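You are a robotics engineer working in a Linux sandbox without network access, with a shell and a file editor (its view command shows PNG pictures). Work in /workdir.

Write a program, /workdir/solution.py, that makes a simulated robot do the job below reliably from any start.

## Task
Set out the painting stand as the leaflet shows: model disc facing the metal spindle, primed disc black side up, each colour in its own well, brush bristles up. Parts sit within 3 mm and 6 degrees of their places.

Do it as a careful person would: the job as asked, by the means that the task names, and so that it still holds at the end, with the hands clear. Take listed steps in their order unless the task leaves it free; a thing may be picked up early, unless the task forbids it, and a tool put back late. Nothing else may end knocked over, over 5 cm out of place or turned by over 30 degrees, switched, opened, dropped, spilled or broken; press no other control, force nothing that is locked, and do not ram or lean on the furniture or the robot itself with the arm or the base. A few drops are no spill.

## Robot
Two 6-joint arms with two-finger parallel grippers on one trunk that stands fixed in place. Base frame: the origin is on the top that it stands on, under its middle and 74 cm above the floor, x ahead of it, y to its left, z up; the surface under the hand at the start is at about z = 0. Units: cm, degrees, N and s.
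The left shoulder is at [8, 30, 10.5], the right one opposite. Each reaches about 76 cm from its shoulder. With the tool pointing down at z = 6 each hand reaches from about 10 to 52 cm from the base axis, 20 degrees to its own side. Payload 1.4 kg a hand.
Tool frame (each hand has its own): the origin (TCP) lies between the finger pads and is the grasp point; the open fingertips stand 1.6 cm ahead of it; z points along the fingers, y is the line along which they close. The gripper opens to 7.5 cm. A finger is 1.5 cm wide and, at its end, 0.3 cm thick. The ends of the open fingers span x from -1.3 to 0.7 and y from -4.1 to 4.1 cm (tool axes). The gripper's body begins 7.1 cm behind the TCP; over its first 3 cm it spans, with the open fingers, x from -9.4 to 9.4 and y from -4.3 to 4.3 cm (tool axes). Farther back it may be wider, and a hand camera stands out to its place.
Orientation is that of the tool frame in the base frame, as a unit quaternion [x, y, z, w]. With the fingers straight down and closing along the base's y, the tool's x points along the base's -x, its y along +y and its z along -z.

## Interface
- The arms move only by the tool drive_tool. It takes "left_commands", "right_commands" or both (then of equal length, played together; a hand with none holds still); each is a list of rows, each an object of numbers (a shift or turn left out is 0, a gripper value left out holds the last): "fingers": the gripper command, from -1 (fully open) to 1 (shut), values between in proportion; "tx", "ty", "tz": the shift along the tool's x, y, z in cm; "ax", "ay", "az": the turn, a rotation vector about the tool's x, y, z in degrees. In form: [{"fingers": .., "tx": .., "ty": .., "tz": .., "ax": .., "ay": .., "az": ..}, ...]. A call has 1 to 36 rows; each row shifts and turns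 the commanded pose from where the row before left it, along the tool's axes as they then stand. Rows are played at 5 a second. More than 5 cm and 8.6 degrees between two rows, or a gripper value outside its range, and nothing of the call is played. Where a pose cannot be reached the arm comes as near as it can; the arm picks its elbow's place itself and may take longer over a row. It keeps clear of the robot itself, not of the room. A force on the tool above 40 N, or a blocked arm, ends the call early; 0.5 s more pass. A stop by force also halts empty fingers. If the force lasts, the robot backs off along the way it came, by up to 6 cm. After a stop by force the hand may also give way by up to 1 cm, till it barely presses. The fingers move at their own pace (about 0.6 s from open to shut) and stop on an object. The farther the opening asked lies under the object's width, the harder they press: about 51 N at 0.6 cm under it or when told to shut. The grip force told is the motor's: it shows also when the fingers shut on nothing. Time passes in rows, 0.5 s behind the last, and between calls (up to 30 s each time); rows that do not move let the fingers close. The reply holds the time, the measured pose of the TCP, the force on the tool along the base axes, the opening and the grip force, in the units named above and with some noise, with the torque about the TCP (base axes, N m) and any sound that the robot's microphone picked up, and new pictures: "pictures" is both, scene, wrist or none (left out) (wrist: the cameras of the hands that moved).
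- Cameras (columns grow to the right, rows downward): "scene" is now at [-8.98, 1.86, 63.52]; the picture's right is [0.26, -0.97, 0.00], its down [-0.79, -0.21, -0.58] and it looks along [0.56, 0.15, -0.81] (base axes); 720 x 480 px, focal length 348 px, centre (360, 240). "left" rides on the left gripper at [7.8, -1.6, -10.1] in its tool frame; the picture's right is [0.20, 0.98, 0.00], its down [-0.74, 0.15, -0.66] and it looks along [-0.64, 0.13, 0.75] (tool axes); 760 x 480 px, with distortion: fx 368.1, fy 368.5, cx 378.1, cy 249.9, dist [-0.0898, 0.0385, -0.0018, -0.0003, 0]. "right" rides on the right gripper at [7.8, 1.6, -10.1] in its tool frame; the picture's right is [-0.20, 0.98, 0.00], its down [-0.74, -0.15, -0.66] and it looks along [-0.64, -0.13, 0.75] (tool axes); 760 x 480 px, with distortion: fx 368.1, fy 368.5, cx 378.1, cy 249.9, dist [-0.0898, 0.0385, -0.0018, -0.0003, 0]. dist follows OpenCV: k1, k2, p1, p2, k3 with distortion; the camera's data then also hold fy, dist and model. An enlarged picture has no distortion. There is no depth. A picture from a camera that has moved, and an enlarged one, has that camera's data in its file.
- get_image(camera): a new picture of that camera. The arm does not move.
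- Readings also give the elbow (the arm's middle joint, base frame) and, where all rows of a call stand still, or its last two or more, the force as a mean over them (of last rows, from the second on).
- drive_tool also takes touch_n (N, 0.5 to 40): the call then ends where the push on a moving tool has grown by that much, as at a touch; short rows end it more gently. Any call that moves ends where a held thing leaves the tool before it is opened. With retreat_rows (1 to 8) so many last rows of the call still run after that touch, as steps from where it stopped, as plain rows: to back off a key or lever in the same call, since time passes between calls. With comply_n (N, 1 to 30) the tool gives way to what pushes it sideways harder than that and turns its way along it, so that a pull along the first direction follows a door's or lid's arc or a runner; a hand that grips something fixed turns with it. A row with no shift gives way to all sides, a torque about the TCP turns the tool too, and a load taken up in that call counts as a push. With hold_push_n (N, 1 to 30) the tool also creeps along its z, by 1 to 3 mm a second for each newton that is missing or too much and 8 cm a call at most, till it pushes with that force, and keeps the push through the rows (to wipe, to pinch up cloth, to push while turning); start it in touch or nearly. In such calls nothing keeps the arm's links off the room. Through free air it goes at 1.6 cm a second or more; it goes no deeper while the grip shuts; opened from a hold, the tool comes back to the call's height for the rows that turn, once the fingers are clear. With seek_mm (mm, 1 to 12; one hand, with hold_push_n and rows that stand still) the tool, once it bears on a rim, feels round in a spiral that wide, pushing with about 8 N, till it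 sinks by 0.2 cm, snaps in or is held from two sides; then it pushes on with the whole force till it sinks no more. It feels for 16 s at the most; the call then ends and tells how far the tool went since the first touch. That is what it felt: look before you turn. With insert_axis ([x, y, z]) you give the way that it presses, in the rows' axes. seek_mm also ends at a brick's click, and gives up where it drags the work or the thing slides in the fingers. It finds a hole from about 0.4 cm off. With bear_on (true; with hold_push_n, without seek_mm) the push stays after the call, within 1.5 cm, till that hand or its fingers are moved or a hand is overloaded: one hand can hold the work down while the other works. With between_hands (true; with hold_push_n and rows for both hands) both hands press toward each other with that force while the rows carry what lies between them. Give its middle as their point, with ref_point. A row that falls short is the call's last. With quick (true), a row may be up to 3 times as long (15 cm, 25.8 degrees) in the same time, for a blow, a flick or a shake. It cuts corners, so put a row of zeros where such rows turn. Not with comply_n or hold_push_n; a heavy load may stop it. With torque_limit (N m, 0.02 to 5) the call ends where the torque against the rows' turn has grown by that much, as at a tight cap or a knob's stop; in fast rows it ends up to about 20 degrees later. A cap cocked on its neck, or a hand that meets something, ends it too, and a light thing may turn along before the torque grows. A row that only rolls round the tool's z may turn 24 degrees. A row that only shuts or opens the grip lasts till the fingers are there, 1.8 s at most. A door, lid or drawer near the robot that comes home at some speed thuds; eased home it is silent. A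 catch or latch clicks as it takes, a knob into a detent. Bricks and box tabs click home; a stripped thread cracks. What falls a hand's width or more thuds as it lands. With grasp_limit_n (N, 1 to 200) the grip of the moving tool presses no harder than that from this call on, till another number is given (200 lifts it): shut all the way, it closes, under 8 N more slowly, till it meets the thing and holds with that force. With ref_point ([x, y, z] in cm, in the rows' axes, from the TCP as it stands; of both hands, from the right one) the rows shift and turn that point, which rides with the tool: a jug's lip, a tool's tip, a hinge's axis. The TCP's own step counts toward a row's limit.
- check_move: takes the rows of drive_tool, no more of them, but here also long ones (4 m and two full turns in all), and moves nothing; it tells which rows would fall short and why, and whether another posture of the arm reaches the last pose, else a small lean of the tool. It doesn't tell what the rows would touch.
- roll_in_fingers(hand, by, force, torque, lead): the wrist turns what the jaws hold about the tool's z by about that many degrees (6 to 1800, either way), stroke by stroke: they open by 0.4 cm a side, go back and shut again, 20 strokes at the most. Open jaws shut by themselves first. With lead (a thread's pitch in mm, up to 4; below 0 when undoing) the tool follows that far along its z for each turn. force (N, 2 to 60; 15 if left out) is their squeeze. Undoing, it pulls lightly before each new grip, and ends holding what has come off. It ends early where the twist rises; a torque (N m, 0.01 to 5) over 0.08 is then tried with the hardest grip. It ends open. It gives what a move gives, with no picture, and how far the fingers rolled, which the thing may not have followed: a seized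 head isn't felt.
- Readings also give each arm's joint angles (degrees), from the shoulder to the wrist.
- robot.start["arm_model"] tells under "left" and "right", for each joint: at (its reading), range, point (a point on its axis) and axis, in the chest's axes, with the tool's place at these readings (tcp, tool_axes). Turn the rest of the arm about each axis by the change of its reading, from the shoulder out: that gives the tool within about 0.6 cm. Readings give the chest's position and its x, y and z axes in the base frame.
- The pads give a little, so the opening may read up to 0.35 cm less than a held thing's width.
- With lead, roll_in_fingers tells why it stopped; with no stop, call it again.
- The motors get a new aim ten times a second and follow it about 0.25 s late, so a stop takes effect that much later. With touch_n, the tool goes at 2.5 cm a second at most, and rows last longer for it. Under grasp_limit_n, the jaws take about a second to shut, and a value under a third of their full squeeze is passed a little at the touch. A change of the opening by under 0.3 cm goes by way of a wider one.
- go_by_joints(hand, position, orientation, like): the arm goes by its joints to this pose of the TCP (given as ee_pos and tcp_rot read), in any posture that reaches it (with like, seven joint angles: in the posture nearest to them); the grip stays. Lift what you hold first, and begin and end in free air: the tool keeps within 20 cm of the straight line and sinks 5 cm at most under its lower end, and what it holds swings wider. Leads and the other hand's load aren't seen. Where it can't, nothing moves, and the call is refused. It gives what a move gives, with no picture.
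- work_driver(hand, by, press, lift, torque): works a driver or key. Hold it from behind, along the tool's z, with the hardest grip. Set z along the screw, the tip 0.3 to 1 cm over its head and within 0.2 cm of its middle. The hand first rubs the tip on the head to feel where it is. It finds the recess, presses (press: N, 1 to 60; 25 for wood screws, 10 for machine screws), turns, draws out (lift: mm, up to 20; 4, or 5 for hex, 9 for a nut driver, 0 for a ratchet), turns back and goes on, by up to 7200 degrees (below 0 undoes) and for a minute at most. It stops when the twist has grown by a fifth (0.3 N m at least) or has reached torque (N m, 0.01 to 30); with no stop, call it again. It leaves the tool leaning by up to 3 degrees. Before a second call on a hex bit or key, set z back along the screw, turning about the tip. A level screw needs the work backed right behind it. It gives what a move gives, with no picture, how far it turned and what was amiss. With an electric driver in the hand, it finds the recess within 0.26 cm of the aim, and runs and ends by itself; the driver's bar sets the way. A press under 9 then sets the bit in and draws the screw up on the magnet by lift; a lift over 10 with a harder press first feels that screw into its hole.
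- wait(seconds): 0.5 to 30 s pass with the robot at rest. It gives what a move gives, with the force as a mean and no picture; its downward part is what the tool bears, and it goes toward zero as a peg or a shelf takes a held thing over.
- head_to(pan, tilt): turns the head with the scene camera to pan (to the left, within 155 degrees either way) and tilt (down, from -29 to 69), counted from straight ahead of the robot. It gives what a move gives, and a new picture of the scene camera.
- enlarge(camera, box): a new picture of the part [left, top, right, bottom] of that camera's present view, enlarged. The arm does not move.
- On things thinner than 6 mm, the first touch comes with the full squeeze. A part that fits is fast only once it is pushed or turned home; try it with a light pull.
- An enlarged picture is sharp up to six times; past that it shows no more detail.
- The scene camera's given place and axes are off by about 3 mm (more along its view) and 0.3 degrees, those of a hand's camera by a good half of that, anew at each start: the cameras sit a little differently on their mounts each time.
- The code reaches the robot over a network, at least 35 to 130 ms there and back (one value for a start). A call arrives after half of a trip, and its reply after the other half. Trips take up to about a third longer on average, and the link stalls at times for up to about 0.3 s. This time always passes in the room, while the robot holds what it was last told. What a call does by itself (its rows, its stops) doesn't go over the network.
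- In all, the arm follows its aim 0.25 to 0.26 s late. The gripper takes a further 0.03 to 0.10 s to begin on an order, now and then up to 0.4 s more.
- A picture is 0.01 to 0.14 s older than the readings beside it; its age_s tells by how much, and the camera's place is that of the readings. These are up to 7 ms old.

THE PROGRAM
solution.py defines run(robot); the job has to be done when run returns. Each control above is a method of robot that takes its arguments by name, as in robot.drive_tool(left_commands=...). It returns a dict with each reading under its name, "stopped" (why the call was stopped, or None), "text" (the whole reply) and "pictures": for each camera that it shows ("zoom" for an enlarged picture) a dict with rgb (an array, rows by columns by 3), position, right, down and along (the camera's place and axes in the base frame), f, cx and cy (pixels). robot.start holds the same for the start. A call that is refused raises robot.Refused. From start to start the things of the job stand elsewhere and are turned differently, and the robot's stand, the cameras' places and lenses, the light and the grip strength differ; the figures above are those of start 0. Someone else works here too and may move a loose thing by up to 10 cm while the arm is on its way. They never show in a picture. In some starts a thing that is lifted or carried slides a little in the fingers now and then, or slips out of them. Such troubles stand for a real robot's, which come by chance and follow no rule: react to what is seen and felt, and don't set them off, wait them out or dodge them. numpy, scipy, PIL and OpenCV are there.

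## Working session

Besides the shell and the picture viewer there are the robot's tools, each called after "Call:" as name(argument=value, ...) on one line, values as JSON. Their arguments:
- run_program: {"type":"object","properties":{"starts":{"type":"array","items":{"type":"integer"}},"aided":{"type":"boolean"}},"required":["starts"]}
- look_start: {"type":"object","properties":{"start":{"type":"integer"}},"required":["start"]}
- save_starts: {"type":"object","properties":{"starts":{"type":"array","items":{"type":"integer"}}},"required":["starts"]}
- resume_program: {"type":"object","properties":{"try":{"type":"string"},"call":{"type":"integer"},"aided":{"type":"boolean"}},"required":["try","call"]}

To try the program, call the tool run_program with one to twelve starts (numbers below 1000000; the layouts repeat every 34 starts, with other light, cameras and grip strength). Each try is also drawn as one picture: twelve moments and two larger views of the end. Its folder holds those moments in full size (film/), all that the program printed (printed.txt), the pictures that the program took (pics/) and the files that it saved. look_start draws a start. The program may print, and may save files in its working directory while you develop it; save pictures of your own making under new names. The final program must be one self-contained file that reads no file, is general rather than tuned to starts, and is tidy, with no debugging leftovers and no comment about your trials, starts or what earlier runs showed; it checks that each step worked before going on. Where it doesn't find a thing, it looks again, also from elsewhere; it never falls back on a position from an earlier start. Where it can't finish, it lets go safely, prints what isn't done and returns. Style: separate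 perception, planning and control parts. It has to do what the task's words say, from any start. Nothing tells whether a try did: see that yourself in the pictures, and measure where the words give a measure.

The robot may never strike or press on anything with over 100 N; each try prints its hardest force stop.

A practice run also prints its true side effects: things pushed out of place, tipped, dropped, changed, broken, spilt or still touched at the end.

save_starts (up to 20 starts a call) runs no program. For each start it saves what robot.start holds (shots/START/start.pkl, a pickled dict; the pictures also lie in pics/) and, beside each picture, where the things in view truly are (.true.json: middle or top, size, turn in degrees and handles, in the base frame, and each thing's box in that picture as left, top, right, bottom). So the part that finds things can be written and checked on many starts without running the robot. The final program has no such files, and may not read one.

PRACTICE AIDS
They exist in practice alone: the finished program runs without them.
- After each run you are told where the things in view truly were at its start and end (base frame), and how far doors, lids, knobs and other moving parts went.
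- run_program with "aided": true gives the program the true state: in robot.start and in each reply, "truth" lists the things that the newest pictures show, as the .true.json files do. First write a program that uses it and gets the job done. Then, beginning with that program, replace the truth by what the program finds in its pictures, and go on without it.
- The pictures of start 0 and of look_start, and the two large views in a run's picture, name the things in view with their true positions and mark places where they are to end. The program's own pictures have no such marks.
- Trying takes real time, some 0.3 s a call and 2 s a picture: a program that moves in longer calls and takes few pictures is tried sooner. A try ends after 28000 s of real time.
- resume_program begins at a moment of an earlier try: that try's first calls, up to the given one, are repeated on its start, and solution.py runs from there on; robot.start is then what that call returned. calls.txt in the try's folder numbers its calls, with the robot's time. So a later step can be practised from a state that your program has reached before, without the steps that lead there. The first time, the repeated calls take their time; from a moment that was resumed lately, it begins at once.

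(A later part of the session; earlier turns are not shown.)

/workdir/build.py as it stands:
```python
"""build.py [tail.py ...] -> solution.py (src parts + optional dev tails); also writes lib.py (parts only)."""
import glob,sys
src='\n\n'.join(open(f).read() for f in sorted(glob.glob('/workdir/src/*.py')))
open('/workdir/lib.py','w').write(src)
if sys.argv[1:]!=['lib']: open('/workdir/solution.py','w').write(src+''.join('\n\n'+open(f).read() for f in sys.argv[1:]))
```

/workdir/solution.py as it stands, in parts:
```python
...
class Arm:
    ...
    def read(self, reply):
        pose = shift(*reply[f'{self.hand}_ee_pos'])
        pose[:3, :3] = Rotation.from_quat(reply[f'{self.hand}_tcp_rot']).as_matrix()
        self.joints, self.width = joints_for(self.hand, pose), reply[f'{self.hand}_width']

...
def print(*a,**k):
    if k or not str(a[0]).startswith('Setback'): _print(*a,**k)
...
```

Call:
run_program(starts=[212,219,221,223,224,225,226,227,228,229], aided=true)

```text
start 212: the program ran to its end; ended at 543 s after 322 calls; force stops 0; side effects: none; picture: runs/025_start212/film.png
truly, at the start (base frame, cm): painting stand middle [32.3, 14.0, 4.9], turned -90.0 degrees; model flower disc middle [33.9, 43.7, 7.0], turned -86.0 degrees; primed black disc middle [26.9, 43.3, 7.0], turned -86.0 degrees; white paint jar middle [15.0, -5.3, 2.3], turned 76.0 degrees; blue paint jar middle [15.9, -23.0, 2.3], turned 95.0 degrees; green paint jar middle [54.2, -20.6, 2.3], turned -18.0 degrees; violet paint jar middle [39.0, -22.8, 3.2], turned 54.0 degrees; red paint jar middle [14.9, -15.8, 2.3], turned -178.0 degrees; yellow paint jar middle [32.8, -12.9, 3.2], turned -172.0 degrees; blue flat brush middle [40.4, -12.9, 9.9],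 turned -90.0 degrees; paint jar board middle [32.6, -16.5, 1.8], turned -90.0 degrees; twin disc holder middle [30.2, 43.5, 1.6], turned -86.0 degrees; painting stand leaflet middle [60.9, 12.2, 13.3], turned -90.0 degrees
truly, at the end (base frame, cm): painting stand middle [32.3, 14.0, 4.9], turned -90.0 degrees; model flower disc middle [39.6, 22.3, 6.9], turned -90.0 degrees; primed black disc middle [29.5, 21.8, 8.6], turned -30.0 degrees; white paint jar middle [38.7, 8.3, 3.7], turned 125.0 degrees; blue paint jar middle [38.7, 1.5, 3.7], turned 60.0 degrees; green paint jar middle [32.2, 8.2, 3.7], turned -3.0 degrees; violet paint jar middle [32.3, 1.5, 3.7], turned 34.0 degrees; red paint jar middle [26.0, 8.3, 3.7], turned -122.0 degrees; yellow paint jar middle [25.9, 1.5, 3.7], turned 53.0 degrees; blue flat brush middle [36.8, 13.7, 9.4], turned -90.0 degrees; twin disc holder middle [30.2, 43.5, 1.6], turned -86.0 degrees; painting stand leaflet middle [60.9, 12.2, 13.3], turned -90.0 degrees; paint jar board middle [32.6, -16.5, 1.8], turned -90.0 degrees
The stand is set out.

start 219: the program ran to its end; ended at 556 s after 347 calls; force stops 0; side effects: none; picture: runs/025_start219/film.png
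truly, at the start (base frame, cm): painting stand middle [27.3, 9.0, 4.9], turned -90.0 degrees; model flower disc middle [30.4, 38.9, 7.0], turned -86.0 degrees; primed black disc middle [23.4, 38.4, 7.0], turned -86.0 degrees; white paint jar middle [20.7, -22.4, 3.2], turned -60.0 degrees; blue paint jar middle [22.0, -36.4, 2.3], turned 81.0 degrees; green paint jar middle [32.9, -28.7, 3.2], turned -92.0 degrees; violet paint jar middle [30.1, -39.0, 2.3], turned 21.0 degrees; red paint jar middle [12.4, -8.3, 2.3], turned -53.0 degrees; yellow paint jar middle [11.8, -20.4, 2.3], turned 94.0 degrees; blue flat brush middle [35.4, -17.9, 9.9], turned -90.0 degrees; painting stand leaflet middle [51.0, 16.5, 13.3], turned -88.0 degrees; paint jar board middle [27.6, -21.5, 1.8], turned -90.0 degrees; twin disc holder middle [26.6, 38.6, 1.6], turned -86.0 degrees; brush box middle [22.0, -67.3, 1.0], turned 1.0 degrees
truly, at the end (base frame, cm): painting stand middle [27.3, 9.0, 4.9], turned -90.0 degrees; model flower disc middle [34.6, 17.3, 6.9], turned -90.0 degrees; primed black disc middle [24.4, 16.8, 8.6], turned -46.0 degrees; white paint jar middle [33.7, 3.3, 3.7], turned -68.0 degrees; blue paint jar middle [33.7, -3.4, 3.7], turned -174.0 degrees; green paint jar middle [27.3, 3.2, 3.7], turned -64.0 degrees; violet paint jar middle [27.3, -3.5, 3.7], turned 51.0 degrees; red paint jar middle [20.9, 3.1, 3.7], turned 62.0 degrees; yellow paint jar middle [20.9, -3.5, 3.7], turned 44.0 degrees; blue flat brush middle [31.9, 8.5, 9.4], turned -90.0 degrees; painting stand leaflet middle [51.0, 16.5, 13.3], turned -88.0 degrees; twin disc holder middle [26.6, 38.6, 1.6], turned -86.0 degrees; paint jar board middle [27.6, -21.5, 1.8], turned -90.0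 degrees
The stand is set out.

start 221: the program ran to its end; ended at 666 s after 426 calls; force stops 0; side effects: none; picture: runs/025_start221/film.png
truly, at the start (base frame, cm): painting stand middle [32.1, 15.7, 4.9], turned -90.0 degrees; model flower disc middle [34.7, 43.3, 7.0], turned -72.0 degrees; primed black disc middle [28.1, 41.2, 7.0], turned -72.0 degrees; white paint jar middle [32.4, -32.9, 2.3], turned -135.0 degrees; blue paint jar middle [24.0, -10.0, 3.2], turned 22.0 degrees; green paint jar middle [28.2, -16.7, 3.2], turned -84.0 degrees; violet paint jar middle [50.0, -9.8, 2.3], turned -166.0 degrees; red paint jar middle [18.0, 4.1, 2.3], turned -117.0 degrees; yellow paint jar middle [15.9, -12.6, 2.3], turned 124.0 degrees; blue flat brush middle [40.4, -12.9, 9.9], turned -90.0 degrees; twin disc holder middle [31.1, 42.2, 1.6], turned -72.0 degrees; paint jar board middle [32.6, -16.5, 1.8], turned -90.0 degrees; painting stand leaflet middle [57.6, 19.2, 13.3], turned -82.0 degrees; brush box middle [27.0, -62.3, 1.0], turned 1.0 degrees
truly, at the end (base frame, cm): painting stand middle [32.1, 15.7, 4.9], turned -90.0 degrees; model flower disc middle [39.4, 24.0, 6.9], turned -90.0 degrees; primed black disc middle [29.3, 23.5, 8.6], turned -45.0 degrees; white paint jar middle [38.4, 10.0, 3.7], turned -109.0 degrees; blue paint jar middle [38.5, 3.4, 3.7], turned 57.0 degrees; green paint jar middle [32.0, 10.0, 3.7], turned -33.0 degrees; violet paint jar middle [32.0, 3.3, 3.7], turned -142.0 degrees; red paint jar middle [25.6, 9.9, 3.7], turned 128.0 degrees; yellow paint jar middle [25.7, 3.3, 3.7], turned 175.0 degrees; blue flat brush middle [36.5, 15.3, 9.4], turned -90.0 degrees; painting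 stand leaflet middle [57.6, 19.2, 13.3], turned -82.0 degrees; twin disc holder middle [31.1, 42.2, 1.6], turned -72.0 degrees; paint jar board middle [32.6, -16.5, 1.8], turned -90.0 degrees
The stand is set out.

start 223: the program ran to its end; ended at 493 s after 303 calls; force stops 0; side effects: none; picture: runs/025_start223/film.png
truly, at the start (base frame, cm): painting stand middle [24.2, -14.0, 4.9], turned -88.0 degrees; model flower disc middle [34.6, 13.6, 7.0], turned -85.0 degrees; primed black disc middle [27.7, 13.0, 7.0], turned -85.0 degrees; white paint jar middle [50.5, -42.8, 2.3], turned 9.0 degrees; blue paint jar middle [27.5, -61.8, 2.3], turned -84.0 degrees; green paint jar middle [32.4, -42.9, 3.2], turned 10.0 degrees; violet paint jar middle [37.7, -56.2, 3.2], turned 55.0 degrees; red paint jar middle [17.2, -36.0, 2.3], turned -152.0 degrees; yellow paint jar middle [18.5, -60.1, 2.3], turned -139.0 degrees; blue flat brush middle [40.4, -42.9, 9.9], turned -90.0 degrees; twin disc holder middle [30.9, 13.2, 1.6], turned -85.0 degrees; paint jar board middle [32.6, -46.5, 1.8], turned -90.0 degrees; brush box middle [27.0, -92.3, 1.0], turned 1.0 degrees; red tub middle [24.6, -99.7, 1.8], turned -87.0 degrees
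truly, at the end (base frame, cm): painting stand middle [24.2, -14.0, 4.9], turned -88.0 degrees; model flower disc middle [31.4, -5.5, 6.9], turned -89.0 degrees; primed black disc middle [21.1, -6.2, 8.6], turned -28.0 degrees; white paint jar middle [30.7, -19.6, 3.7], turned 61.0 degrees; blue paint jar middle [30.9, -26.1, 3.7], turned -42.0 degrees; green paint jar middle [24.3, -19.7, 3.7], turned 142.0 degrees; violet paint jar middle [24.6, -26.3, 3.7], turned 81.0 degrees; red paint jar middle [18.0, -19.9, 3.7], turned -76.0 degrees; yellow paint jar middle [18.2, -26.4, 3.7], turned -153.0 degrees; blue flat brush middle [28.7, -14.2, 9.4], turned 91.0 degrees; painting stand leaflet middle [56.1, -12.7, 13.3], turned -91.0 degrees; twin disc holder middle [30.9, 13.2, 1.6], turned -85.0 degrees; paint jar board middle [32.6, -46.5, 1.8], turned -90.0 degrees
The stand is set out.

start 224: the program ran to its end; ended at 613 s after 393 calls; force stops 0; side effects: none; picture: runs/025_start224/film.png
truly, at the start (base frame, cm): painting stand middle [22.3, -16.0, 4.9], turned -90.0 degrees; model flower disc middle [24.3, 9.4, 7.0], turned -94.0 degrees; primed black disc middle [17.3, 9.9, 7.0], turned -94.0 degrees; white paint jar middle [15.9, -64.6, 2.3], turned -38.0 degrees; blue paint jar middle [47.9, -40.6, 2.3], turned -30.0 degrees; green paint jar middle [-0.8, -42.8, 2.3], turned -83.0 degrees; violet paint jar middle [18.3, -46.5, 3.2], turned -34.0 degrees; red paint jar middle [0.2, -52.1, 2.3], turned 144.0 degrees; yellow paint jar middle [1.4, -9.7, 2.3], turned 85.0 degrees; blue flat brush middle [30.4, -42.9, 9.9], turned -90.0 degrees; paint jar board middle [22.6, -46.5, 1.8], turned -90.0 degrees; twin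 disc holder middle [20.6, 9.6, 1.6], turned -94.0 degrees; painting stand leaflet middle [47.5, -8.8, 13.3], turned -96.0 degrees; brush box middle [17.0, -92.3, 1.0], turned 1.0 degrees
truly, at the end (base frame, cm): painting stand middle [22.3, -16.0, 4.9], turned -90.0 degrees; model flower disc middle [29.7, -7.7, 6.9], turned -90.0 degrees; primed black disc middle [19.6, -8.2, 8.6], turned -18.0 degrees; white paint jar middle [28.7, -21.8, 3.7], turned 142.0 degrees; blue paint jar middle [28.7, -28.3, 3.7], turned -179.0 degrees; green paint jar middle [22.2, -21.8, 3.7], turned 2.0 degrees; violet paint jar middle [22.3, -28.4, 3.7], turned 11.0 degrees; red paint jar middle [15.9, -21.9, 3.7], turned -146.0 degrees; yellow paint jar middle [15.9, -28.4, 3.7], turned -150.0 degrees; blue flat brush middle [26.7, -16.4, 9.4], turned 91.0 degrees; painting stand leaflet middle [47.5, -8.8, 13.3], turned -96.0 degrees
The stand is set out.

start 225: the program ran to its end; ended at 509 s after 306 calls; force stops 0; side effects: none; picture: runs/025_start225/film.png
truly, at the start (base frame, cm): painting stand middle [32.3, -16.0, 4.9], turned -90.0 degrees; model flower disc middle [34.3, 10.2, 7.0], turned -85.0 degrees; primed black disc middle [27.4, 9.6, 7.0], turned -85.0 degrees; white paint jar middle [34.8, -37.0, 3.2], turned -55.0 degrees; blue paint jar middle [10.4, -60.4, 2.3], turned 103.0 degrees; green paint jar middle [15.7, -29.1, 2.3], turned -31.0 degrees; violet paint jar middle [31.3, -62.9, 2.3], turned -158.0 degrees; red paint jar middle [16.4, -13.4, 2.3], turned 169.0 degrees; yellow paint jar middle [40.7, -54.0, 3.2], turned -41.0 degrees; blue flat brush middle [40.4, -42.9, 9.9], turned -90.0 degrees; paint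 jar board middle [32.6, -46.5, 1.8], turned -90.0 degrees; twin disc holder middle [30.6, 9.9, 1.6], turned -85.0 degrees; painting stand leaflet middle [59.5, -6.2, 13.3], turned -86.0 degrees
truly, at the end (base frame, cm): painting stand middle [32.3, -16.0, 4.9], turned -90.0 degrees; model flower disc middle [39.7, -7.7, 6.9], turned -90.0 degrees; primed black disc middle [29.5, -8.2, 8.6], turned -15.0 degrees; white paint jar middle [38.8, -21.8, 3.7], turned 176.0 degrees; blue paint jar middle [38.7, -28.4, 3.7], turned 88.0 degrees; green paint jar middle [32.3, -21.7, 3.7], turned -121.0 degrees; violet paint jar middle [32.4, -28.3, 3.7], turned -103.0 degrees; red paint jar middle [25.9, -21.9, 3.7], turned 34.0 degrees; yellow paint jar middle [26.0, -28.4, 3.7], turned -26.0 degrees; blue flat brush middle [36.8, -16.4, 9.4], turned 90.0 degrees; paint jar board middle [32.6, -46.5, 1.8], turned -90.0 degrees; painting stand leaflet middle [59.5, -6.2, 13.3], turned -86.0 degrees; twin disc holder middle [30.6, 9.9, 1.6], turned -85.0 degrees
The stand is set out.

start 226: the program ran to its end; ended at 635 s after 403 calls; force stops 0; side effects: none; picture: runs/025_start226/film.png
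truly, at the start (base frame, cm): painting stand middle [32.1, 25.2, 4.9], turned -82.0 degrees; primed black disc middle [27.2, 51.9, 7.0], turned -93.0 degrees; white paint jar middle [45.0, -13.0, 2.7], turned 139.0 degrees; blue paint jar middle [7.9, -11.0, 2.3], turned 137.0 degrees; green paint jar middle [33.2, -21.9, 2.3], turned -80.0 degrees; violet paint jar middle [32.0, -6.3, 3.2], turned 149.0 degrees; red paint jar middle [24.8, 3.3, 3.2], turned 58.0 degrees; yellow paint jar middle [15.1, -15.1, 2.3], turned -27.0 degrees; blue flat brush middle [40.4, -2.9, 9.9], turned -90.0 degrees; painting stand leaflet middle [59.9, 21.4, 13.3], turned -88.0 degrees; twin disc holder middle [30.5, 51.7, 1.6], turned -93.0 degrees; paint jar board middle [32.6, -6.5, 1.8], turned -90.0 degrees; brush box middle [27.0, -52.3, 1.0], turned 1.0 degrees; red tub middle [24.6, -59.7, 1.8], turned -87.0 degrees
truly, at the end (base frame, cm): painting stand middle [32.1, 25.2, 4.9], turned -82.0 degrees; model flower disc middle [38.3, 34.4, 6.9], turned -82.0 degrees; primed black disc middle [28.3, 32.5, 8.6], turned -52.0 degrees; white paint jar middle [39.3, 20.3, 3.7], turned -177.0 degrees; blue paint jar middle [40.3, 13.9, 3.7], turned -145.0 degrees; green paint jar middle [32.9, 19.5, 3.7], turned -81.0 degrees; violet paint jar middle [34.0, 12.9, 3.7], turned 177.0 degrees; red paint jar middle [26.7, 18.6, 3.7], turned 101.0 degrees; yellow paint jar middle [27.6, 12.0, 3.7], turned 44.0 degrees; blue flat brush middle [36.6, 25.4, 9.4], turned -83.0 degrees; painting stand leaflet middle [59.9, 21.4, 13.3], turned -88.0 degrees
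The stand is set out.

start 227: the program ran to its end; ended at 523 s after 332 calls; force stops 0; side effects: none; picture: runs/025_start227/film.png
truly, at the start (base frame, cm): painting stand middle [32.3, -16.0, 4.9], turned -90.0 degrees; model flower disc middle [34.5, 9.9, 7.0], turned -95.0 degrees; primed black disc middle [27.5, 10.5, 7.0], turned -95.0 degrees; white paint jar middle [12.0, -59.8, 2.3], turned 52.0 degrees; blue paint jar middle [17.8, -51.0, 2.3], turned 162.0 degrees; green paint jar middle [44.9, -65.0, 2.3], turned -1.0 degrees; violet paint jar middle [31.6, -50.3, 3.2], turned -117.0 degrees; red paint jar middle [37.0, -36.8, 3.2], turned -146.0 degrees; yellow paint jar middle [40.2, -54.3, 3.2], turned -67.0 degrees; blue flat brush middle [40.4, -42.9, 9.9], turned -90.0 degrees; twin disc holder middle [30.8, 10.2, 1.6], turned -95.0 degrees; paint jar board middle [32.6, -46.5, 1.8], turned -90.0 degrees; brush box middle [27.0, -92.3, 1.0], turned 1.0 degrees; red tub middle [24.6, -99.7, 1.8], turned -87.0 degrees; painting stand leaflet middle [58.0, -9.7, 13.3], turned -103.0 degrees
truly, at the end (base frame, cm): painting stand middle [25.2, -14.6, 4.9], turned -87.0 degrees; model flower disc middle [32.2, -5.9, 6.9], turned -87.0 degrees; primed black disc middle [22.1, -6.9, 8.6], turned -27.0 degrees; white paint jar middle [31.9, -20.1, 3.7], turned 149.0 degrees; blue paint jar middle [32.3, -26.6, 3.7], turned 115.0 degrees; green paint jar middle [25.4, -20.4, 3.7], turned 57.0 degrees; violet paint jar middle [25.8, -27.0, 3.7], turned -107.0 degrees; red paint jar middle [19.2, -20.7, 3.7], turned 162.0 degrees; yellow paint jar middle [19.5, -27.3, 3.7], turned -54.0 degrees; blue flat brush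 middle [29.8, -14.8, 9.4], turned -87.0 degrees; painting stand leaflet middle [58.0, -9.7, 13.3], turned -103.0 degrees; paint jar board middle [32.6, -46.5, 1.8], turned -90.0 degrees
The stand is set out.

start 228: the program ran to its end; ended at 704 s after 397 calls; force stops 0; side effects: none; picture: runs/025_start228/film.png
truly, at the start (base frame, cm): painting stand middle [24.8, 15.6, 4.9], turned 89.0 degrees; model flower disc middle [34.1, 43.8, 7.0], turned -84.0 degrees; primed black disc middle [27.2, 43.1, 7.0], turned -84.0 degrees; white paint jar middle [48.8, -11.3, 2.3], turned 65.0 degrees; blue paint jar middle [46.8, -29.9, 2.3], turned -33.0 degrees; green paint jar middle [26.9, -15.2, 3.2], turned -120.0 degrees; violet paint jar middle [41.4, -5.6, 3.2], turned 179.0 degrees; red paint jar middle [17.1, -30.3, 2.3], turned 134.0 degrees; yellow paint jar middle [27.2, -32.1, 2.3], turned -155.0 degrees; blue flat brush middle [39.1, -11.5, 9.9], turned -90.0 degrees; twin disc holder middle [30.4, 43.4, 1.6], turned -84.0 degrees; paint jar board middle [31.2, -15.0, 1.8], turned -90.0 degrees; painting stand leaflet middle [60.1, 23.9, 13.3], turned -84.0 degrees; brush box middle [27.0, -62.3, 1.0], turned 1.0 degrees; red tub middle [24.6, -69.7, 1.8], turned -87.0 degrees
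truly, at the end (base frame, cm): painting stand middle [24.8, 15.6, 4.9], turned 89.0 degrees; model flower disc middle [17.2, 7.4, 6.9], turned 89.0 degrees; primed black disc middle [27.5, 7.7, 8.6], turned 44.0 degrees; white paint jar middle [18.5, 21.5, 3.7], turned 64.0 degrees; blue paint jar middle [18.6, 28.1, 3.7], turned 77.0 degrees; green paint jar middle [24.9, 21.5, 3.7], turned -76.0 degrees; violet paint jar middle [25.1, 28.0, 3.7], turned 177.0 degrees; red paint jar middle [31.3, 21.3, 3.7], turned 97.0 degrees; yellow paint jar middle [31.5, 27.9, 3.7], turned -132.0 degrees; blue flat brush middle [20.3, 16.0, 9.4], turned -92.0 degrees; painting stand leaflet middle [60.1, 23.9, 13.3], turned -84.0 degrees; twin disc holder middle [30.4, 43.4, 1.6], turned -84.0 degrees; paint jar board middle [31.2, -15.0, 1.8], turned -90.0 degrees
The stand is set out.

start 229: the program ran to its end; ended at 589 s after 325 calls; force stops 0; side effects: none; picture: runs/025_start229/film.png
truly, at the start (base frame, cm): painting stand middle [27.1, -17.3, 4.9], turned 91.0 degrees; model flower disc middle [33.9, 12.8, 7.0], turned -101.0 degrees; primed black disc middle [27.1, 14.1, 7.0], turned -101.0 degrees; white paint jar middle [24.3, -39.1, 3.2], turned 112.0 degrees; blue paint jar middle [39.4, -53.2, 3.2], turned 70.0 degrees; green paint jar middle [9.7, -54.4, 2.3], turned 136.0 degrees; violet paint jar middle [39.4, -38.6, 3.2], turned 110.0 degrees; red paint jar middle [49.2, -51.2, 2.3], turned -34.0 degrees; yellow paint jar middle [35.9, -64.8, 2.3], turned -51.0 degrees; blue flat brush middle [40.4, -42.9, 9.9], turned -90.0 degrees; twin disc holder middle [30.3, 13.5, 1.6], turned -101.0 degrees; paint jar board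 middle [32.6, -46.5, 1.8], turned -90.0 degrees; brush box middle [27.0, -92.3, 1.0], turned 1.0 degrees; painting stand leaflet middle [57.0, -3.8, 13.3], turned -73.0 degrees; red tub middle [24.6, -99.7, 1.8], turned -87.0 degrees
truly, at the end (base frame, cm): painting stand middle [27.1, -17.3, 4.9], turned 91.0 degrees; model flower disc middle [19.7, -25.8, 6.9], turned 91.0 degrees; primed black disc middle [30.0, -25.0, 8.6], turned -30.0 degrees; white paint jar middle [20.6, -11.6, 3.7], turned -73.0 degrees; blue paint jar middle [20.5, -5.0, 3.7], turned 175.0 degrees; green paint jar middle [27.0, -11.5, 3.7], turned -179.0 degrees; violet paint jar middle [27.0, -4.9, 3.7], turned 39.0 degrees; red paint jar middle [33.5, -11.4, 3.7], turned -4.0 degrees; yellow paint jar middle [33.4, -4.8, 3.7], turned 39.0 degrees; blue flat brush middle [22.6, -16.9, 9.4], turned -89.0 degrees; twin disc holder middle [30.3, 13.5, 1.6], turned -101.0 degrees; paint jar board middle [32.6, -46.5, 1.8], turned -90.0 degrees
The stand is set out.
```

```bash
cd /workdir && python3 ev.py 025; rm -rf src_v7; cp -r src src_v7
```

```text
212 mod pri HAND whi blu gre vio red yel bru 
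    FINAL mod 0.14/90 pri 0.05/0 whi 0.10/0 blu 0.10/0 gre 0.10/0 vio 0.10/0 red 0.14/0 yel 0.10/0 bru 0.11/0 spin 0.0 
    END real 861 cpu 89 rss (168, 264)
219 mod pri HAND +1 whi blu gre vio red yel bru STR-bru 
    FINAL mod 0.14/90 pri 0.11/0 whi 0.10/0 blu 0.03/0 gre 0.03/0 vio 0.10/0 red 0.10/0 yel 0.10/0 bru 0.15/1 spin 0.0 
    END real 899 cpu 91 rss (233, 264)
221 mod pri HAND [153 primed disc does not go into its place] whi blu gre gre vio red yel bru STR-bru STR-mod 
    FINAL mod 0.14/90 pri 0.05/0 whi 0.14/0 blu 0.10/0 gre 0.14/0 vio 0.10/0 red 0.10/0 yel 0.03/0 bru 0.11/0 spin 0.0 
    END real 1140 cpu 100 rss (168, 278)
223 mod pri whi blu gre vio red yel bru 
    FINAL mod 0.18/90 pri 0.12/0 whi 0.11/0 blu 0.15/0 gre 0.14/0 vio 0.10/0 red 0.12/0 yel 0.22/0 bru 0.07/0 spin 179.0 
    END real 758 cpu 74 rss (165, 264)
224 mod pri +1 whi [168 white is not where it was] whi blu gre vio red yel CRAM-10 bru 
    FINAL mod 0.10/90 pri 0.11/0 whi 0.03/0 blu 0.10/0 gre 0.10/0 vio 0.03/0 red 0.10/0 yel 0.03/0 bru 0.11/0 spin 181.0 
    END real 1044 cpu 119 rss (172, 314)
225 mod pri whi blu gre CRAM-4 vio red yel bru 
    FINAL mod 0.10/90 pri 0.05/0 whi 0.10/0 blu 0.03/0 gre 0.10/0 vio 0.14/0 red 0.10/0 yel 0.10/0 bru 0.05/0 spin 180.0 
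    END real 820 cpu 85 rss (241, 304)
226 mod pri HAND whi [142 right hand does not get to its aim] +7 blu gre +2 vio red yel [323 left hand does not get to its aim] bru STR-bru STR-mod 
    FINAL mod 0.15/90 pri 0.08/0 whi 0.08/0 blu 0.17/0 gre 0.05/0 vio 0.18/0 red 0.14/0 yel 0.12/0 bru 0.06/0 spin -1.0 
    END real 1035 cpu 92 rss (236, 275)
227 <36 stand [25.2, -14.6, 4.9] -87.0 0> mod pri whi blu gre vio red yel bru STR-bru STR-mod 
    FINAL mod 0.09/90 pri 0.13/0 whi 0.05/0 blu 0.08/0 gre 0.11/0 vio 0.06/0 red 0.10/0 yel 0.05/0 bru 0.11/0 spin 0.0 
    END real 836 cpu 85 rss (233, 264)
228 mod pri whi blu blu gre vio red red yel bru STR-bru STR-mod 
    FINAL mod 0.09/90 pri 0.08/0 whi 0.03/0 blu 0.04/0 gre 0.11/0 vio 0.09/0 red 0.03/0 yel 0.09/0 bru 0.09/0 spin -181.0 
    END real 1179 cpu 133 rss (174, 340)
229 mod HAND pri whi blu gre vio red yel bru STR-mod 
    FINAL mod 0.15/90 pri 0.08/0 whi 0.03/0 blu 0.04/0 gre 0.03/0 vio 0.12/0 red 0.11/0 yel 0.12/0 bru 0.09/0 spin -180.0 
    END real 949 cpu 95 rss (183, 269)
```

```bash
cd /workdir && f=runs/025_start221/log.txt; grep -v " loc[0-9]" $f | awk '($1>=104 && $1<=122)||($1>=152&&$1<=166)' | cut -c1-170; grep " loc[0-9]" $f | awk '$1>=110 && $1<=114' | cut -c1-90 | head -7
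```

```text
104  208     follow -> right 2 [44 48 96 -53 -62 90] lag [0.11 0.04 0.32] 0.03
105  208    measure_hold 0.03
106  208    measure_hold -> slid [-0.06 0.01 0.09 -0.1 -0. 0.04] drift [0.06 0.04 0.06] TRUE-est [0.06 0.07 -0.1] tilt 0/0
107  211    glide -> [30.25 18.44 10.78] err [-0.13 0.01 0.03] 0.4 0.03 TRUE-est [0.06 0.09 -0.04] tilt 0/0
108  212    glide -> [30.25 18.44 10.18] err [0.08 -0.08 0.02] 0.2 0.03 TRUE-est [-0.16 0.18 -0.01] tilt 0/0
109  212    glide -> [30.25 18.44 10.18] err [-0.07 0.08 0.11] 0.0 0.03 TRUE-est [-0. 0.03 -0.1] tilt 0/0
110  213    glide -> [30.25 18.44 10.18] err [0.14 -0.08 0.06] 0.3 0.03 TRUE-est [-0.22 0.19 -0.07] tilt 0/0
111  214    glide -> [30.25 18.44 10.18] err [-0.08 0.03 -0.01] 0.3 0.03 TRUE-est [-0. 0.08 -0.09] tilt 0/0
112  216    glide -> [30.25 18.44 8.58] err [-0.04 0.06 0.8] 1.7 0.03 TRUE-est [0. 0.06 0.04] tilt 2/2
113  217    glide -> [30.17 18.51 10.18] err [0.01 0.08 -0.25] 0.3 0.03 TRUE-est [-0. 0.06 -0.13] tilt 1/0
114  219    glide -> [30.17 18.51 8.58] err [0. -0.04 0.83] 1.8 0.03 TRUE-est [-0. 0.07 -0.01] tilt 2/2
115  220    glide -> [30.26 18.31 10.18] err [0.01 0.06 -0.52] 0.4 0.03 TRUE-est [-0.18 0.18 -0.14] tilt 1/0
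116  221    glide -> [30.26 18.31 10.18] err [-0.04 0.06 0.01] 0.3 0.03 TRUE-est [-0.16 0.18 -0.1] tilt 1/0
117  222    glide -> [30.26 18.31 8.58] err [-0.06 0.11 0.82] 1.3 0.03 TRUE-est [-0.03 0.12 -0.08] tilt 1/1
118  224    glide -> [30.34 18.56 10.18] err [-0.13 -0.05 0.04] 0.2 0.03 TRUE-est [-0.03 0.14 -0.14] tilt 0/0
119  225    glide -> [30.34 18.56 8.58] err [-0.1 -0.01 0.88] 1.5 0.03 TRUE-est [-0.05 0.1 -0.05] tilt 2/2
120  226    glide -> [30.08 18.41 10.18] err [-0.03 -0.03 -0.03] 0.4 0.03 TRUE-est [0.01 0.07 -0.16] tilt 1/0
121  228    glide -> [30.08 18.41 8.58] err [0.02 0.06 0.82] 1.2 0.03 TRUE-est [0.07 0.08 0.03] tilt 1/1
122  229    glide -> [30.4 18.34 10.18] err [-0.1 0.1 -0.03] 0.3 0.03 TRUE-est [-0.12 0.11 -0.16] tilt 0/0
152  271    glide -> [29.93 18.46 8.58] err [0.13 0.04 0.89] 1.7 0.03 TRUE-est [-0. 0.05 -0.06] tilt 2/2
153  272    glide -> [30.25 18.44 11.73] err [0.12 0.04 -0.] 0.3 0.03 TRUE-est [-0.2 0.17 -0.06] tilt 0/0
153  272    SETBACK the primed disc does not go into its place
153  272  carry_on
153  272   put_down 2.3 right [29.08 23.25 8.54]
154  272    measure_hold 0.03
155  272    measure_hold -> slid [-0.01 0.01 0.06 -0.06 -0. -0.01] drift [-0.15 0.12 0.03] TRUE-est [0.06 0.04 -0.04] tilt 0/0
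156  275    glide -> [30.26 18.39 10.77] err [-0.07 0.1 0.28] 0.4 0.03 TRUE-est [0. 0.11 -0.1] tilt 0/0
157  276    glide -> [30.26 18.39 10.17] err [-0.03 0.09 0.17] 0.3 0.03 TRUE-est [0.06 0.02 -0.08] tilt 0/0
158  277    glide -> [30.26 18.39 10.17] err [-0.12 0.1 0.23] 0.3 0.03 TRUE-est [0.15 0. -0.14] tilt 0/0
159  278    glide -> [30.26 18.39 10.17] err [0.11 -0.04 -0.11] 0.3 0.03 TRUE-est [0.03 0.15 -0.06] tilt 0/0
160  279    glide -> [30.26 18.39 10.17] err [-0.1 0.03 0.04] 0.2 0.03 TRUE-est [0.14 -0.02 -0.13] tilt 0/0
161  280    glide -> [30.26 18.39 8.57] err [0.01 -0.03 0.29] 0.8 0.03 TRUE-est [0.04 0.05 -0.02] tilt 1/1
161  280    THREAD 0
162  281    glide -> [30.26 18.39 8.77] err [-0.1 -0.01 -0.02] 0.5 0.03 TRUE-est [0.14 0.03 -0.09] tilt 0/0
163  282    glide -> [30.26 18.39 8.32] err [0.01 -0.07 0.28] 0.4 0.03 TRUE-est [0.03 0.08 -0.05] tilt 0/0
163  282    release
164  283     glide -> [30.26 18.32 8.61] err [-0.1 0.08 0.1] 0.2 0.03
166  286    glide -> [31.15 14.98 8.7] err [0.09 0.2 -0.01] 0.7 3.23
```

```bash
cd /workdir && f=runs/025_start226/log.txt; grep -v " loc[0-9]" $f | awk '($1>=134 && $1<=154)||($1>=314&&$1<=334)' | cut -c1-160; grep "calibrate ->" $f
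```

```text
134  261     follow -> right 2 [57 54 31 53 -1 1] lag [-0.06 -0.1 0.46] 3.86
135  261    measure_hold 3.86
136  261    measure_hold -> slid [0.02 -0.01 -0.02 0.06 -0.77 -0.04] drift [0.06 -0.06 -0.01] TRUE-est [0.09 0.01 0.06] tilt 2/1
137  264    glide -> [38.88 20.25 8.56] err [-0.15 -0.09 -0.35] 0.5 3.86 TRUE-est [0.09 -0.06 -0.02] tilt 1/0
138  265    glide -> [38.88 20.25 7.96] err [-0.01 -0.16 -0.07] 0.4 3.86 TRUE-est [-0.05 0.1 0.] tilt 0/0
139  266    glide -> [38.88 20.25 7.96] err [-0.12 -0.02 -0.25] 0.2 3.86 TRUE-est [0.05 -0.05 -0.01] tilt 0/0
140  267    glide -> [38.88 20.25 7.96] err [-0.03 -0.17 -0.04] 0.3 3.86 TRUE-est [-0.03 0.1 0.07] tilt 0/0
141  268    glide -> [38.88 20.25 7.96] err [-0.13 0.25 0.41] 0.5 3.86 TRUE-est [0.16 -0.05 0.02] tilt 1/1
142  270    glide -> [38.88 20.25 11.66] err [0.03 -0.03 -0.3] 0.2 3.86 TRUE-est [-0.09 -0.04 -0.06] tilt 0/0
142  270    SETBACK the right hand does not get to its aim
142  270  carry_on
142  270   put_down 1.7 right [39.16 20.66 3.67]
143  270    measure_hold 3.86
144  270    measure_hold -> slid [0.07 0. -0.02 -0.05 -0.04 0.04] drift [-0.16 -0.06 -0.1] TRUE-est [0.1 0.02 -0.11] tilt 0/0
145  273    glide -> [38.92 20.31 8.59] err [-0.13 -0.09 -0.56] 0.7 3.86 TRUE-est [0.18 0.14 0.1] tilt 1/1
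146  274    glide -> [38.92 20.31 7.99] err [-0.16 -0.09 -0.39] 0.6 3.86 TRUE-est [0.21 0.13 0.23] tilt 0/1
147  275    glide -> [38.92 20.31 7.99] err [0.07 0.11 0.31] 0.4 3.86 TRUE-est [0.15 0.21 0.12] tilt 1/0
148  275    glide -> [38.92 20.31 7.99] err [-0.16 -0.04 -0.04] 0.2 3.86 TRUE-est [0.3 0.07 0.18] tilt 0/0
149  276    glide -> [38.92 20.31 7.99] err [0.03 -0.11 -0.11] 0.3 3.86 TRUE-est [0.11 0.25 0.25] tilt 0/0
150  278    glide -> [38.92 20.31 6.39] err [-0.16 -0.03 0.7] 0.2 3.86 TRUE-est [0.29 0.06 0.24] tilt 1/0
151  279    glide -> [38.84 20.38 7.99] err [-0.03 0.02 0.18] 0.6 3.86 TRUE-est [0.32 0.11 0.25] tilt 1/1
152  281    glide -> [38.84 20.38 6.39] err [-0.15 -0.12 0.67] 0.5 3.86 TRUE-est [0.35 0.06 0.26] tilt 1/0
153  282    glide -> [38.93 20.18 7.99] err [-0.01 0.08 0.1] 0.5 3.86 TRUE-est [0.12 0.15 0.23] tilt 1/1
154  284    glide -> [38.93 20.18 6.39] err [-0.07 0.03 0.73] 0.6 3.86 TRUE-est [0.17 0.21 0.3] tilt 1/1
314  516    glide -> [27.6 12.35 6.7] err [0.22 -0.4 -0.02] 1.1 3.81 TRUE-est [-0.37 0.29 -1.54] tilt 1/1
315  517    glide -> [27.6 12.35 6.7] err [0.34 -0.29 0.17] 1.1 3.81 TRUE-est [-0.39 0.28 -1.53] tilt 1/1
316  518    glide -> [27.6 12.35 6.7] err [0.29 -0.33 0.14] 1.1 3.81 TRUE-est [-0.34 0.32 -1.5] tilt 1/1
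317  519    glide -> [27.6 12.35 6.7] err [0.31 -0.28 0.01] 1.1 3.81 TRUE-est [-0.36 0.27 -1.57] tilt 1/1
318  521    glide -> [27.6 12.35 5.1] err [0.2 -0.35 1.35] 1.7 3.81 TRUE-est [-0.26 0.35 -1.51] tilt 1/2
319  522    glide -> [27.35 12.21 6.7] err [0.4 -0.28 0.16] 1.5 3.81 TRUE-est [-0.3 0.32 -1.52] tilt 1/2
320  523    glide -> [27.35 12.21 6.7] err [0.45 -0.31 0.1] 1.0 3.81 TRUE-est [-0.35 0.35 -1.57] tilt 1/1
321  524    glide -> [27.35 12.21 6.7] err [0.45 -0.24 0.19] 1.1 3.81 TRUE-est [-0.35 0.27 -1.55] tilt 1/1
322  525    glide -> [27.35 12.21 6.7] err [0.41 -0.28 0.14] 1.3 3.81 TRUE-est [-0.31 0.32 -1.6] tilt 1/1
323  526    glide -> [27.51 12.23 10.4] err [-0.3 0.17 -0.25] 0.6 3.81 TRUE-est [-0.43 0.32 -1.52] tilt 2/1
323  526    SETBACK the left hand does not get to its aim
323  526  carry_on
323  526   put_down 1.7 left [27.44 12.29 3.66]
324  526    measure_hold 3.81
325  526    measure_hold -> slid [1.08 -0.02 1.23 0.77 2.69 -0.25] drift [-0.06 -0.07 -0.02] TRUE-est [0.14 0.01 0.02] tilt 2/3
325  526  carry_on
325  526   put_down 0.9 left [27.44 12.29 3.66]
326  530     follow -> left 1 [-43 -7 113 54 -13 -26] lag [0.03 0.08 -0.09] 3.81
327  530    measure_hold 3.81
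328  530    measure_hold -> slid [-0. -0. 0. 0.38 0.11 -0.16] drift [-0.01 0.04 0.01] TRUE-est [0.15 -0.02 0.01] tilt 1/0
329  533    glide -> [27.99 12.09 8.86] err [-0.04 0.13 -0.06] 0.3 3.81 TRUE-est [0.1 -0.03 0.] tilt 1/0
330  534    glide -> [27.99 12.09 8.26] err [-0.02 0.17 -0.02] 0.3 3.81 TRUE-est [0.08 -0.07 0.06] tilt 1/0
331  535    glide -> [27.99 12.09 8.26] err [-0.1 0.02 -0.08] 0.4 3.81 TRUE-est [0.17 -0.03 -0.08] tilt 1/0
332  536    glide -> [27.99 12.09 8.26] err [-0.07 0.05 -0.07] 0.2 3.81 TRUE-est [0.14 -0.06 -0.09] tilt 1/0
333  537    glide -> [27.99 12.09 8.26] err [-0. -0. -0.03] 0.2 3.81 TRUE-est [0.16 -0. -0.03] tilt 1/0
334  538    glide -> [27.99 12.09 6.66] err [-0.04 -0.04 0.02] 0.1 3.81 TRUE-est [0.11 -0.08 0.02] tilt 1/0
334  538    THREAD 0
 36   77  calibrate -> left [0.3 -0.5 -0.1 -0.1 0.7 0.9 -0. 0.9 0.4 0.8 0.3 0.2 -0.2 0.3 -0.2 0.4 -0.2 0.1 -0.2 1.4 0.7 -0.1 -0.5 -0.3]
 54  135  calibrate -> right [-0.1 0.2 0.3 0.3 0. -0.5 -0. 0.7 0.4 1.1 -0. 0.6 0.2 0.3 0.2 -0.6 -0.4 -0. -0.5 -0.7 -2.6 0.4 -0.8 -0.6]
```

```bash
cd /workdir && f=runs/025_start226/log.txt; grep -v " loc[0-9]" $f | awk '($1>=288 && $1<=304)' | cut -c1-160 | grep -v "survey\|find"; grep -n "measure_hold\|loc" $f | awk '{sub(/^[0-9]*:/,"")} $1>=293 && $1<=299' | cut -c1-80
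```

```text
288  478  pick_up yellow ======== real 737 rss (221, 264)
288  478   first_stop -> 2.6 left [14.85 -14.7 2.32]
288  478   grip left 0
290  485     follow -> left 1 [-78 28 77 55 2 9] lag [-0.12 0.12 0.15] 5.66
292  487    glide -> [14.73 -13.15 7.82] err [-0.2 0.15 0.04] 0.3 5.66
293  488    glide -> [14.73 -14.71 3.6] err [-0.11 0.16 -0.06] 0.3 5.66
294  489    glide -> [14.73 -14.71 3.6] err [-0.05 0.15 -0.04] 0.2 5.66
295  490    glide -> [14.73 -14.71 3.6] err [-0.1 -0.06 0.1] 0.3 5.66
296  491   grip -> width 3.86
297  493   glide -> [14.72 -14.8 9.13] err [-0. -0.07 -0.13] 0.2 3.86 TRUE-est [0.18 -0.03 -0.02] tilt 0/0
298  493   measure_hold 3.86
299  493   measure_hold -> slid [-0. 0.02 -0.05 0.55 0.73 -0.2] drift [0.08 0.05 0.01] TRUE-est [0.16 -0.09 -0.11] tilt 0/0
299  493  carry_on
299  493   put_down 1.7 left [27.44 12.29 3.66]
300  500     follow -> left 1 [-41 -7 116 51 -5 -11] lag [-0.03 0.03 -0.06] 3.86
301  500    measure_hold 3.86
302  500    measure_hold -> slid [-0.01 -0. 0.01 0.39 0.33 -0.14] drift [-0.05 -0.06 -0.] TRUE-est [0.15 -0.07 -0.01] tilt 0/0
303  504    glide -> [27.51 12.23 7.3] err [-0.08 0.12 -0.15] 0.2 3.86 TRUE-est [0.14 -0.03 -0.02] tilt 1/0
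304  505    glide -> [27.51 12.23 6.7] err [-0.03 -0.02 -0.] 0.3 3.89 TRUE-est [-0.11 0.11 -1.56] tilt 8/0
298  493   measure_hold 3.86
299  493    loc290 jar hand q 0.79 sh 0.88 obj 0.03 1.1 cam 0.03 0.1
299  493    loc291 jar head q 0.86 sh 0.42 obj 0.04 0.1 cam 0.12 0.1
299  493    loc292 jar head q 0.86 sh 0.44 obj 0.06 0.3 cam 0.10 0.0
299  493    loc293 jar hand q 0.78 sh 0.88 obj 0.02 0.3 cam 0.02 0.0
299  493    loc294 jar hand q 0.81 sh 0.88 obj 0.04 1.6 cam 0.02 0.0
299  493    loc295 jar head q 0.83 sh 0.41 obj 0.05 0.4 cam 0.20 0.1
299  493    loc296 jar head q 0.84 sh 0.45 obj 0.18 0.4 cam 0.05 0.0
299  493    loc297 jar hand q 0.78 sh 0.88 obj 0.11 0.6 cam 0.04 0.1
299  493    loc298 jar hand q 0.81 sh 0.88 obj 0.04 1.6 cam 0.02 0.0
299  493    loc299 jar head q 0.84 sh 0.41 obj 0.05 0.4 cam 0.18 0.1
299  493    loc300 jar head q 0.85 sh 0.45 obj 0.23 0.4 cam 0.03 0.0
299  493    loc301 jar hand q 0.78 sh 0.88 obj 0.17 0.3 cam 0.03 0.1
299  493   measure_hold -> slid [-0. 0.02 -0.05 0.55 0.73 -0.2] drift [0.08 0.05
```

```bash
cd /workdir && python3 build.py && python3 -c "
import ast,runpy;ast.parse(open('solution.py').read());print('ok', callable(runpy.run_path('solution.py')['run']))" && wc solution.py && grep -n "truth\|open(\|pickle\|_log" solution.py; tail -n 14 solution.py; cp solution.py solution_026.py
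```

```text
ok True
  2018  12266 104015 solution.py
                    self.lay_aside(arm)
                self.travel(arm, PARKED)


def run(robot):
    job = Job(robot)
    try:
        job.prepare()
        job.set_out()
    except Setback as setback:
        print(f'Stopped: {setback}')
    job.clear_hands()
    undone = [name for name in PARTS if not job.in_place(name)]
    print('Not in place: ' + ', '.join(undone) if undone else 'The stand is set out.')
```

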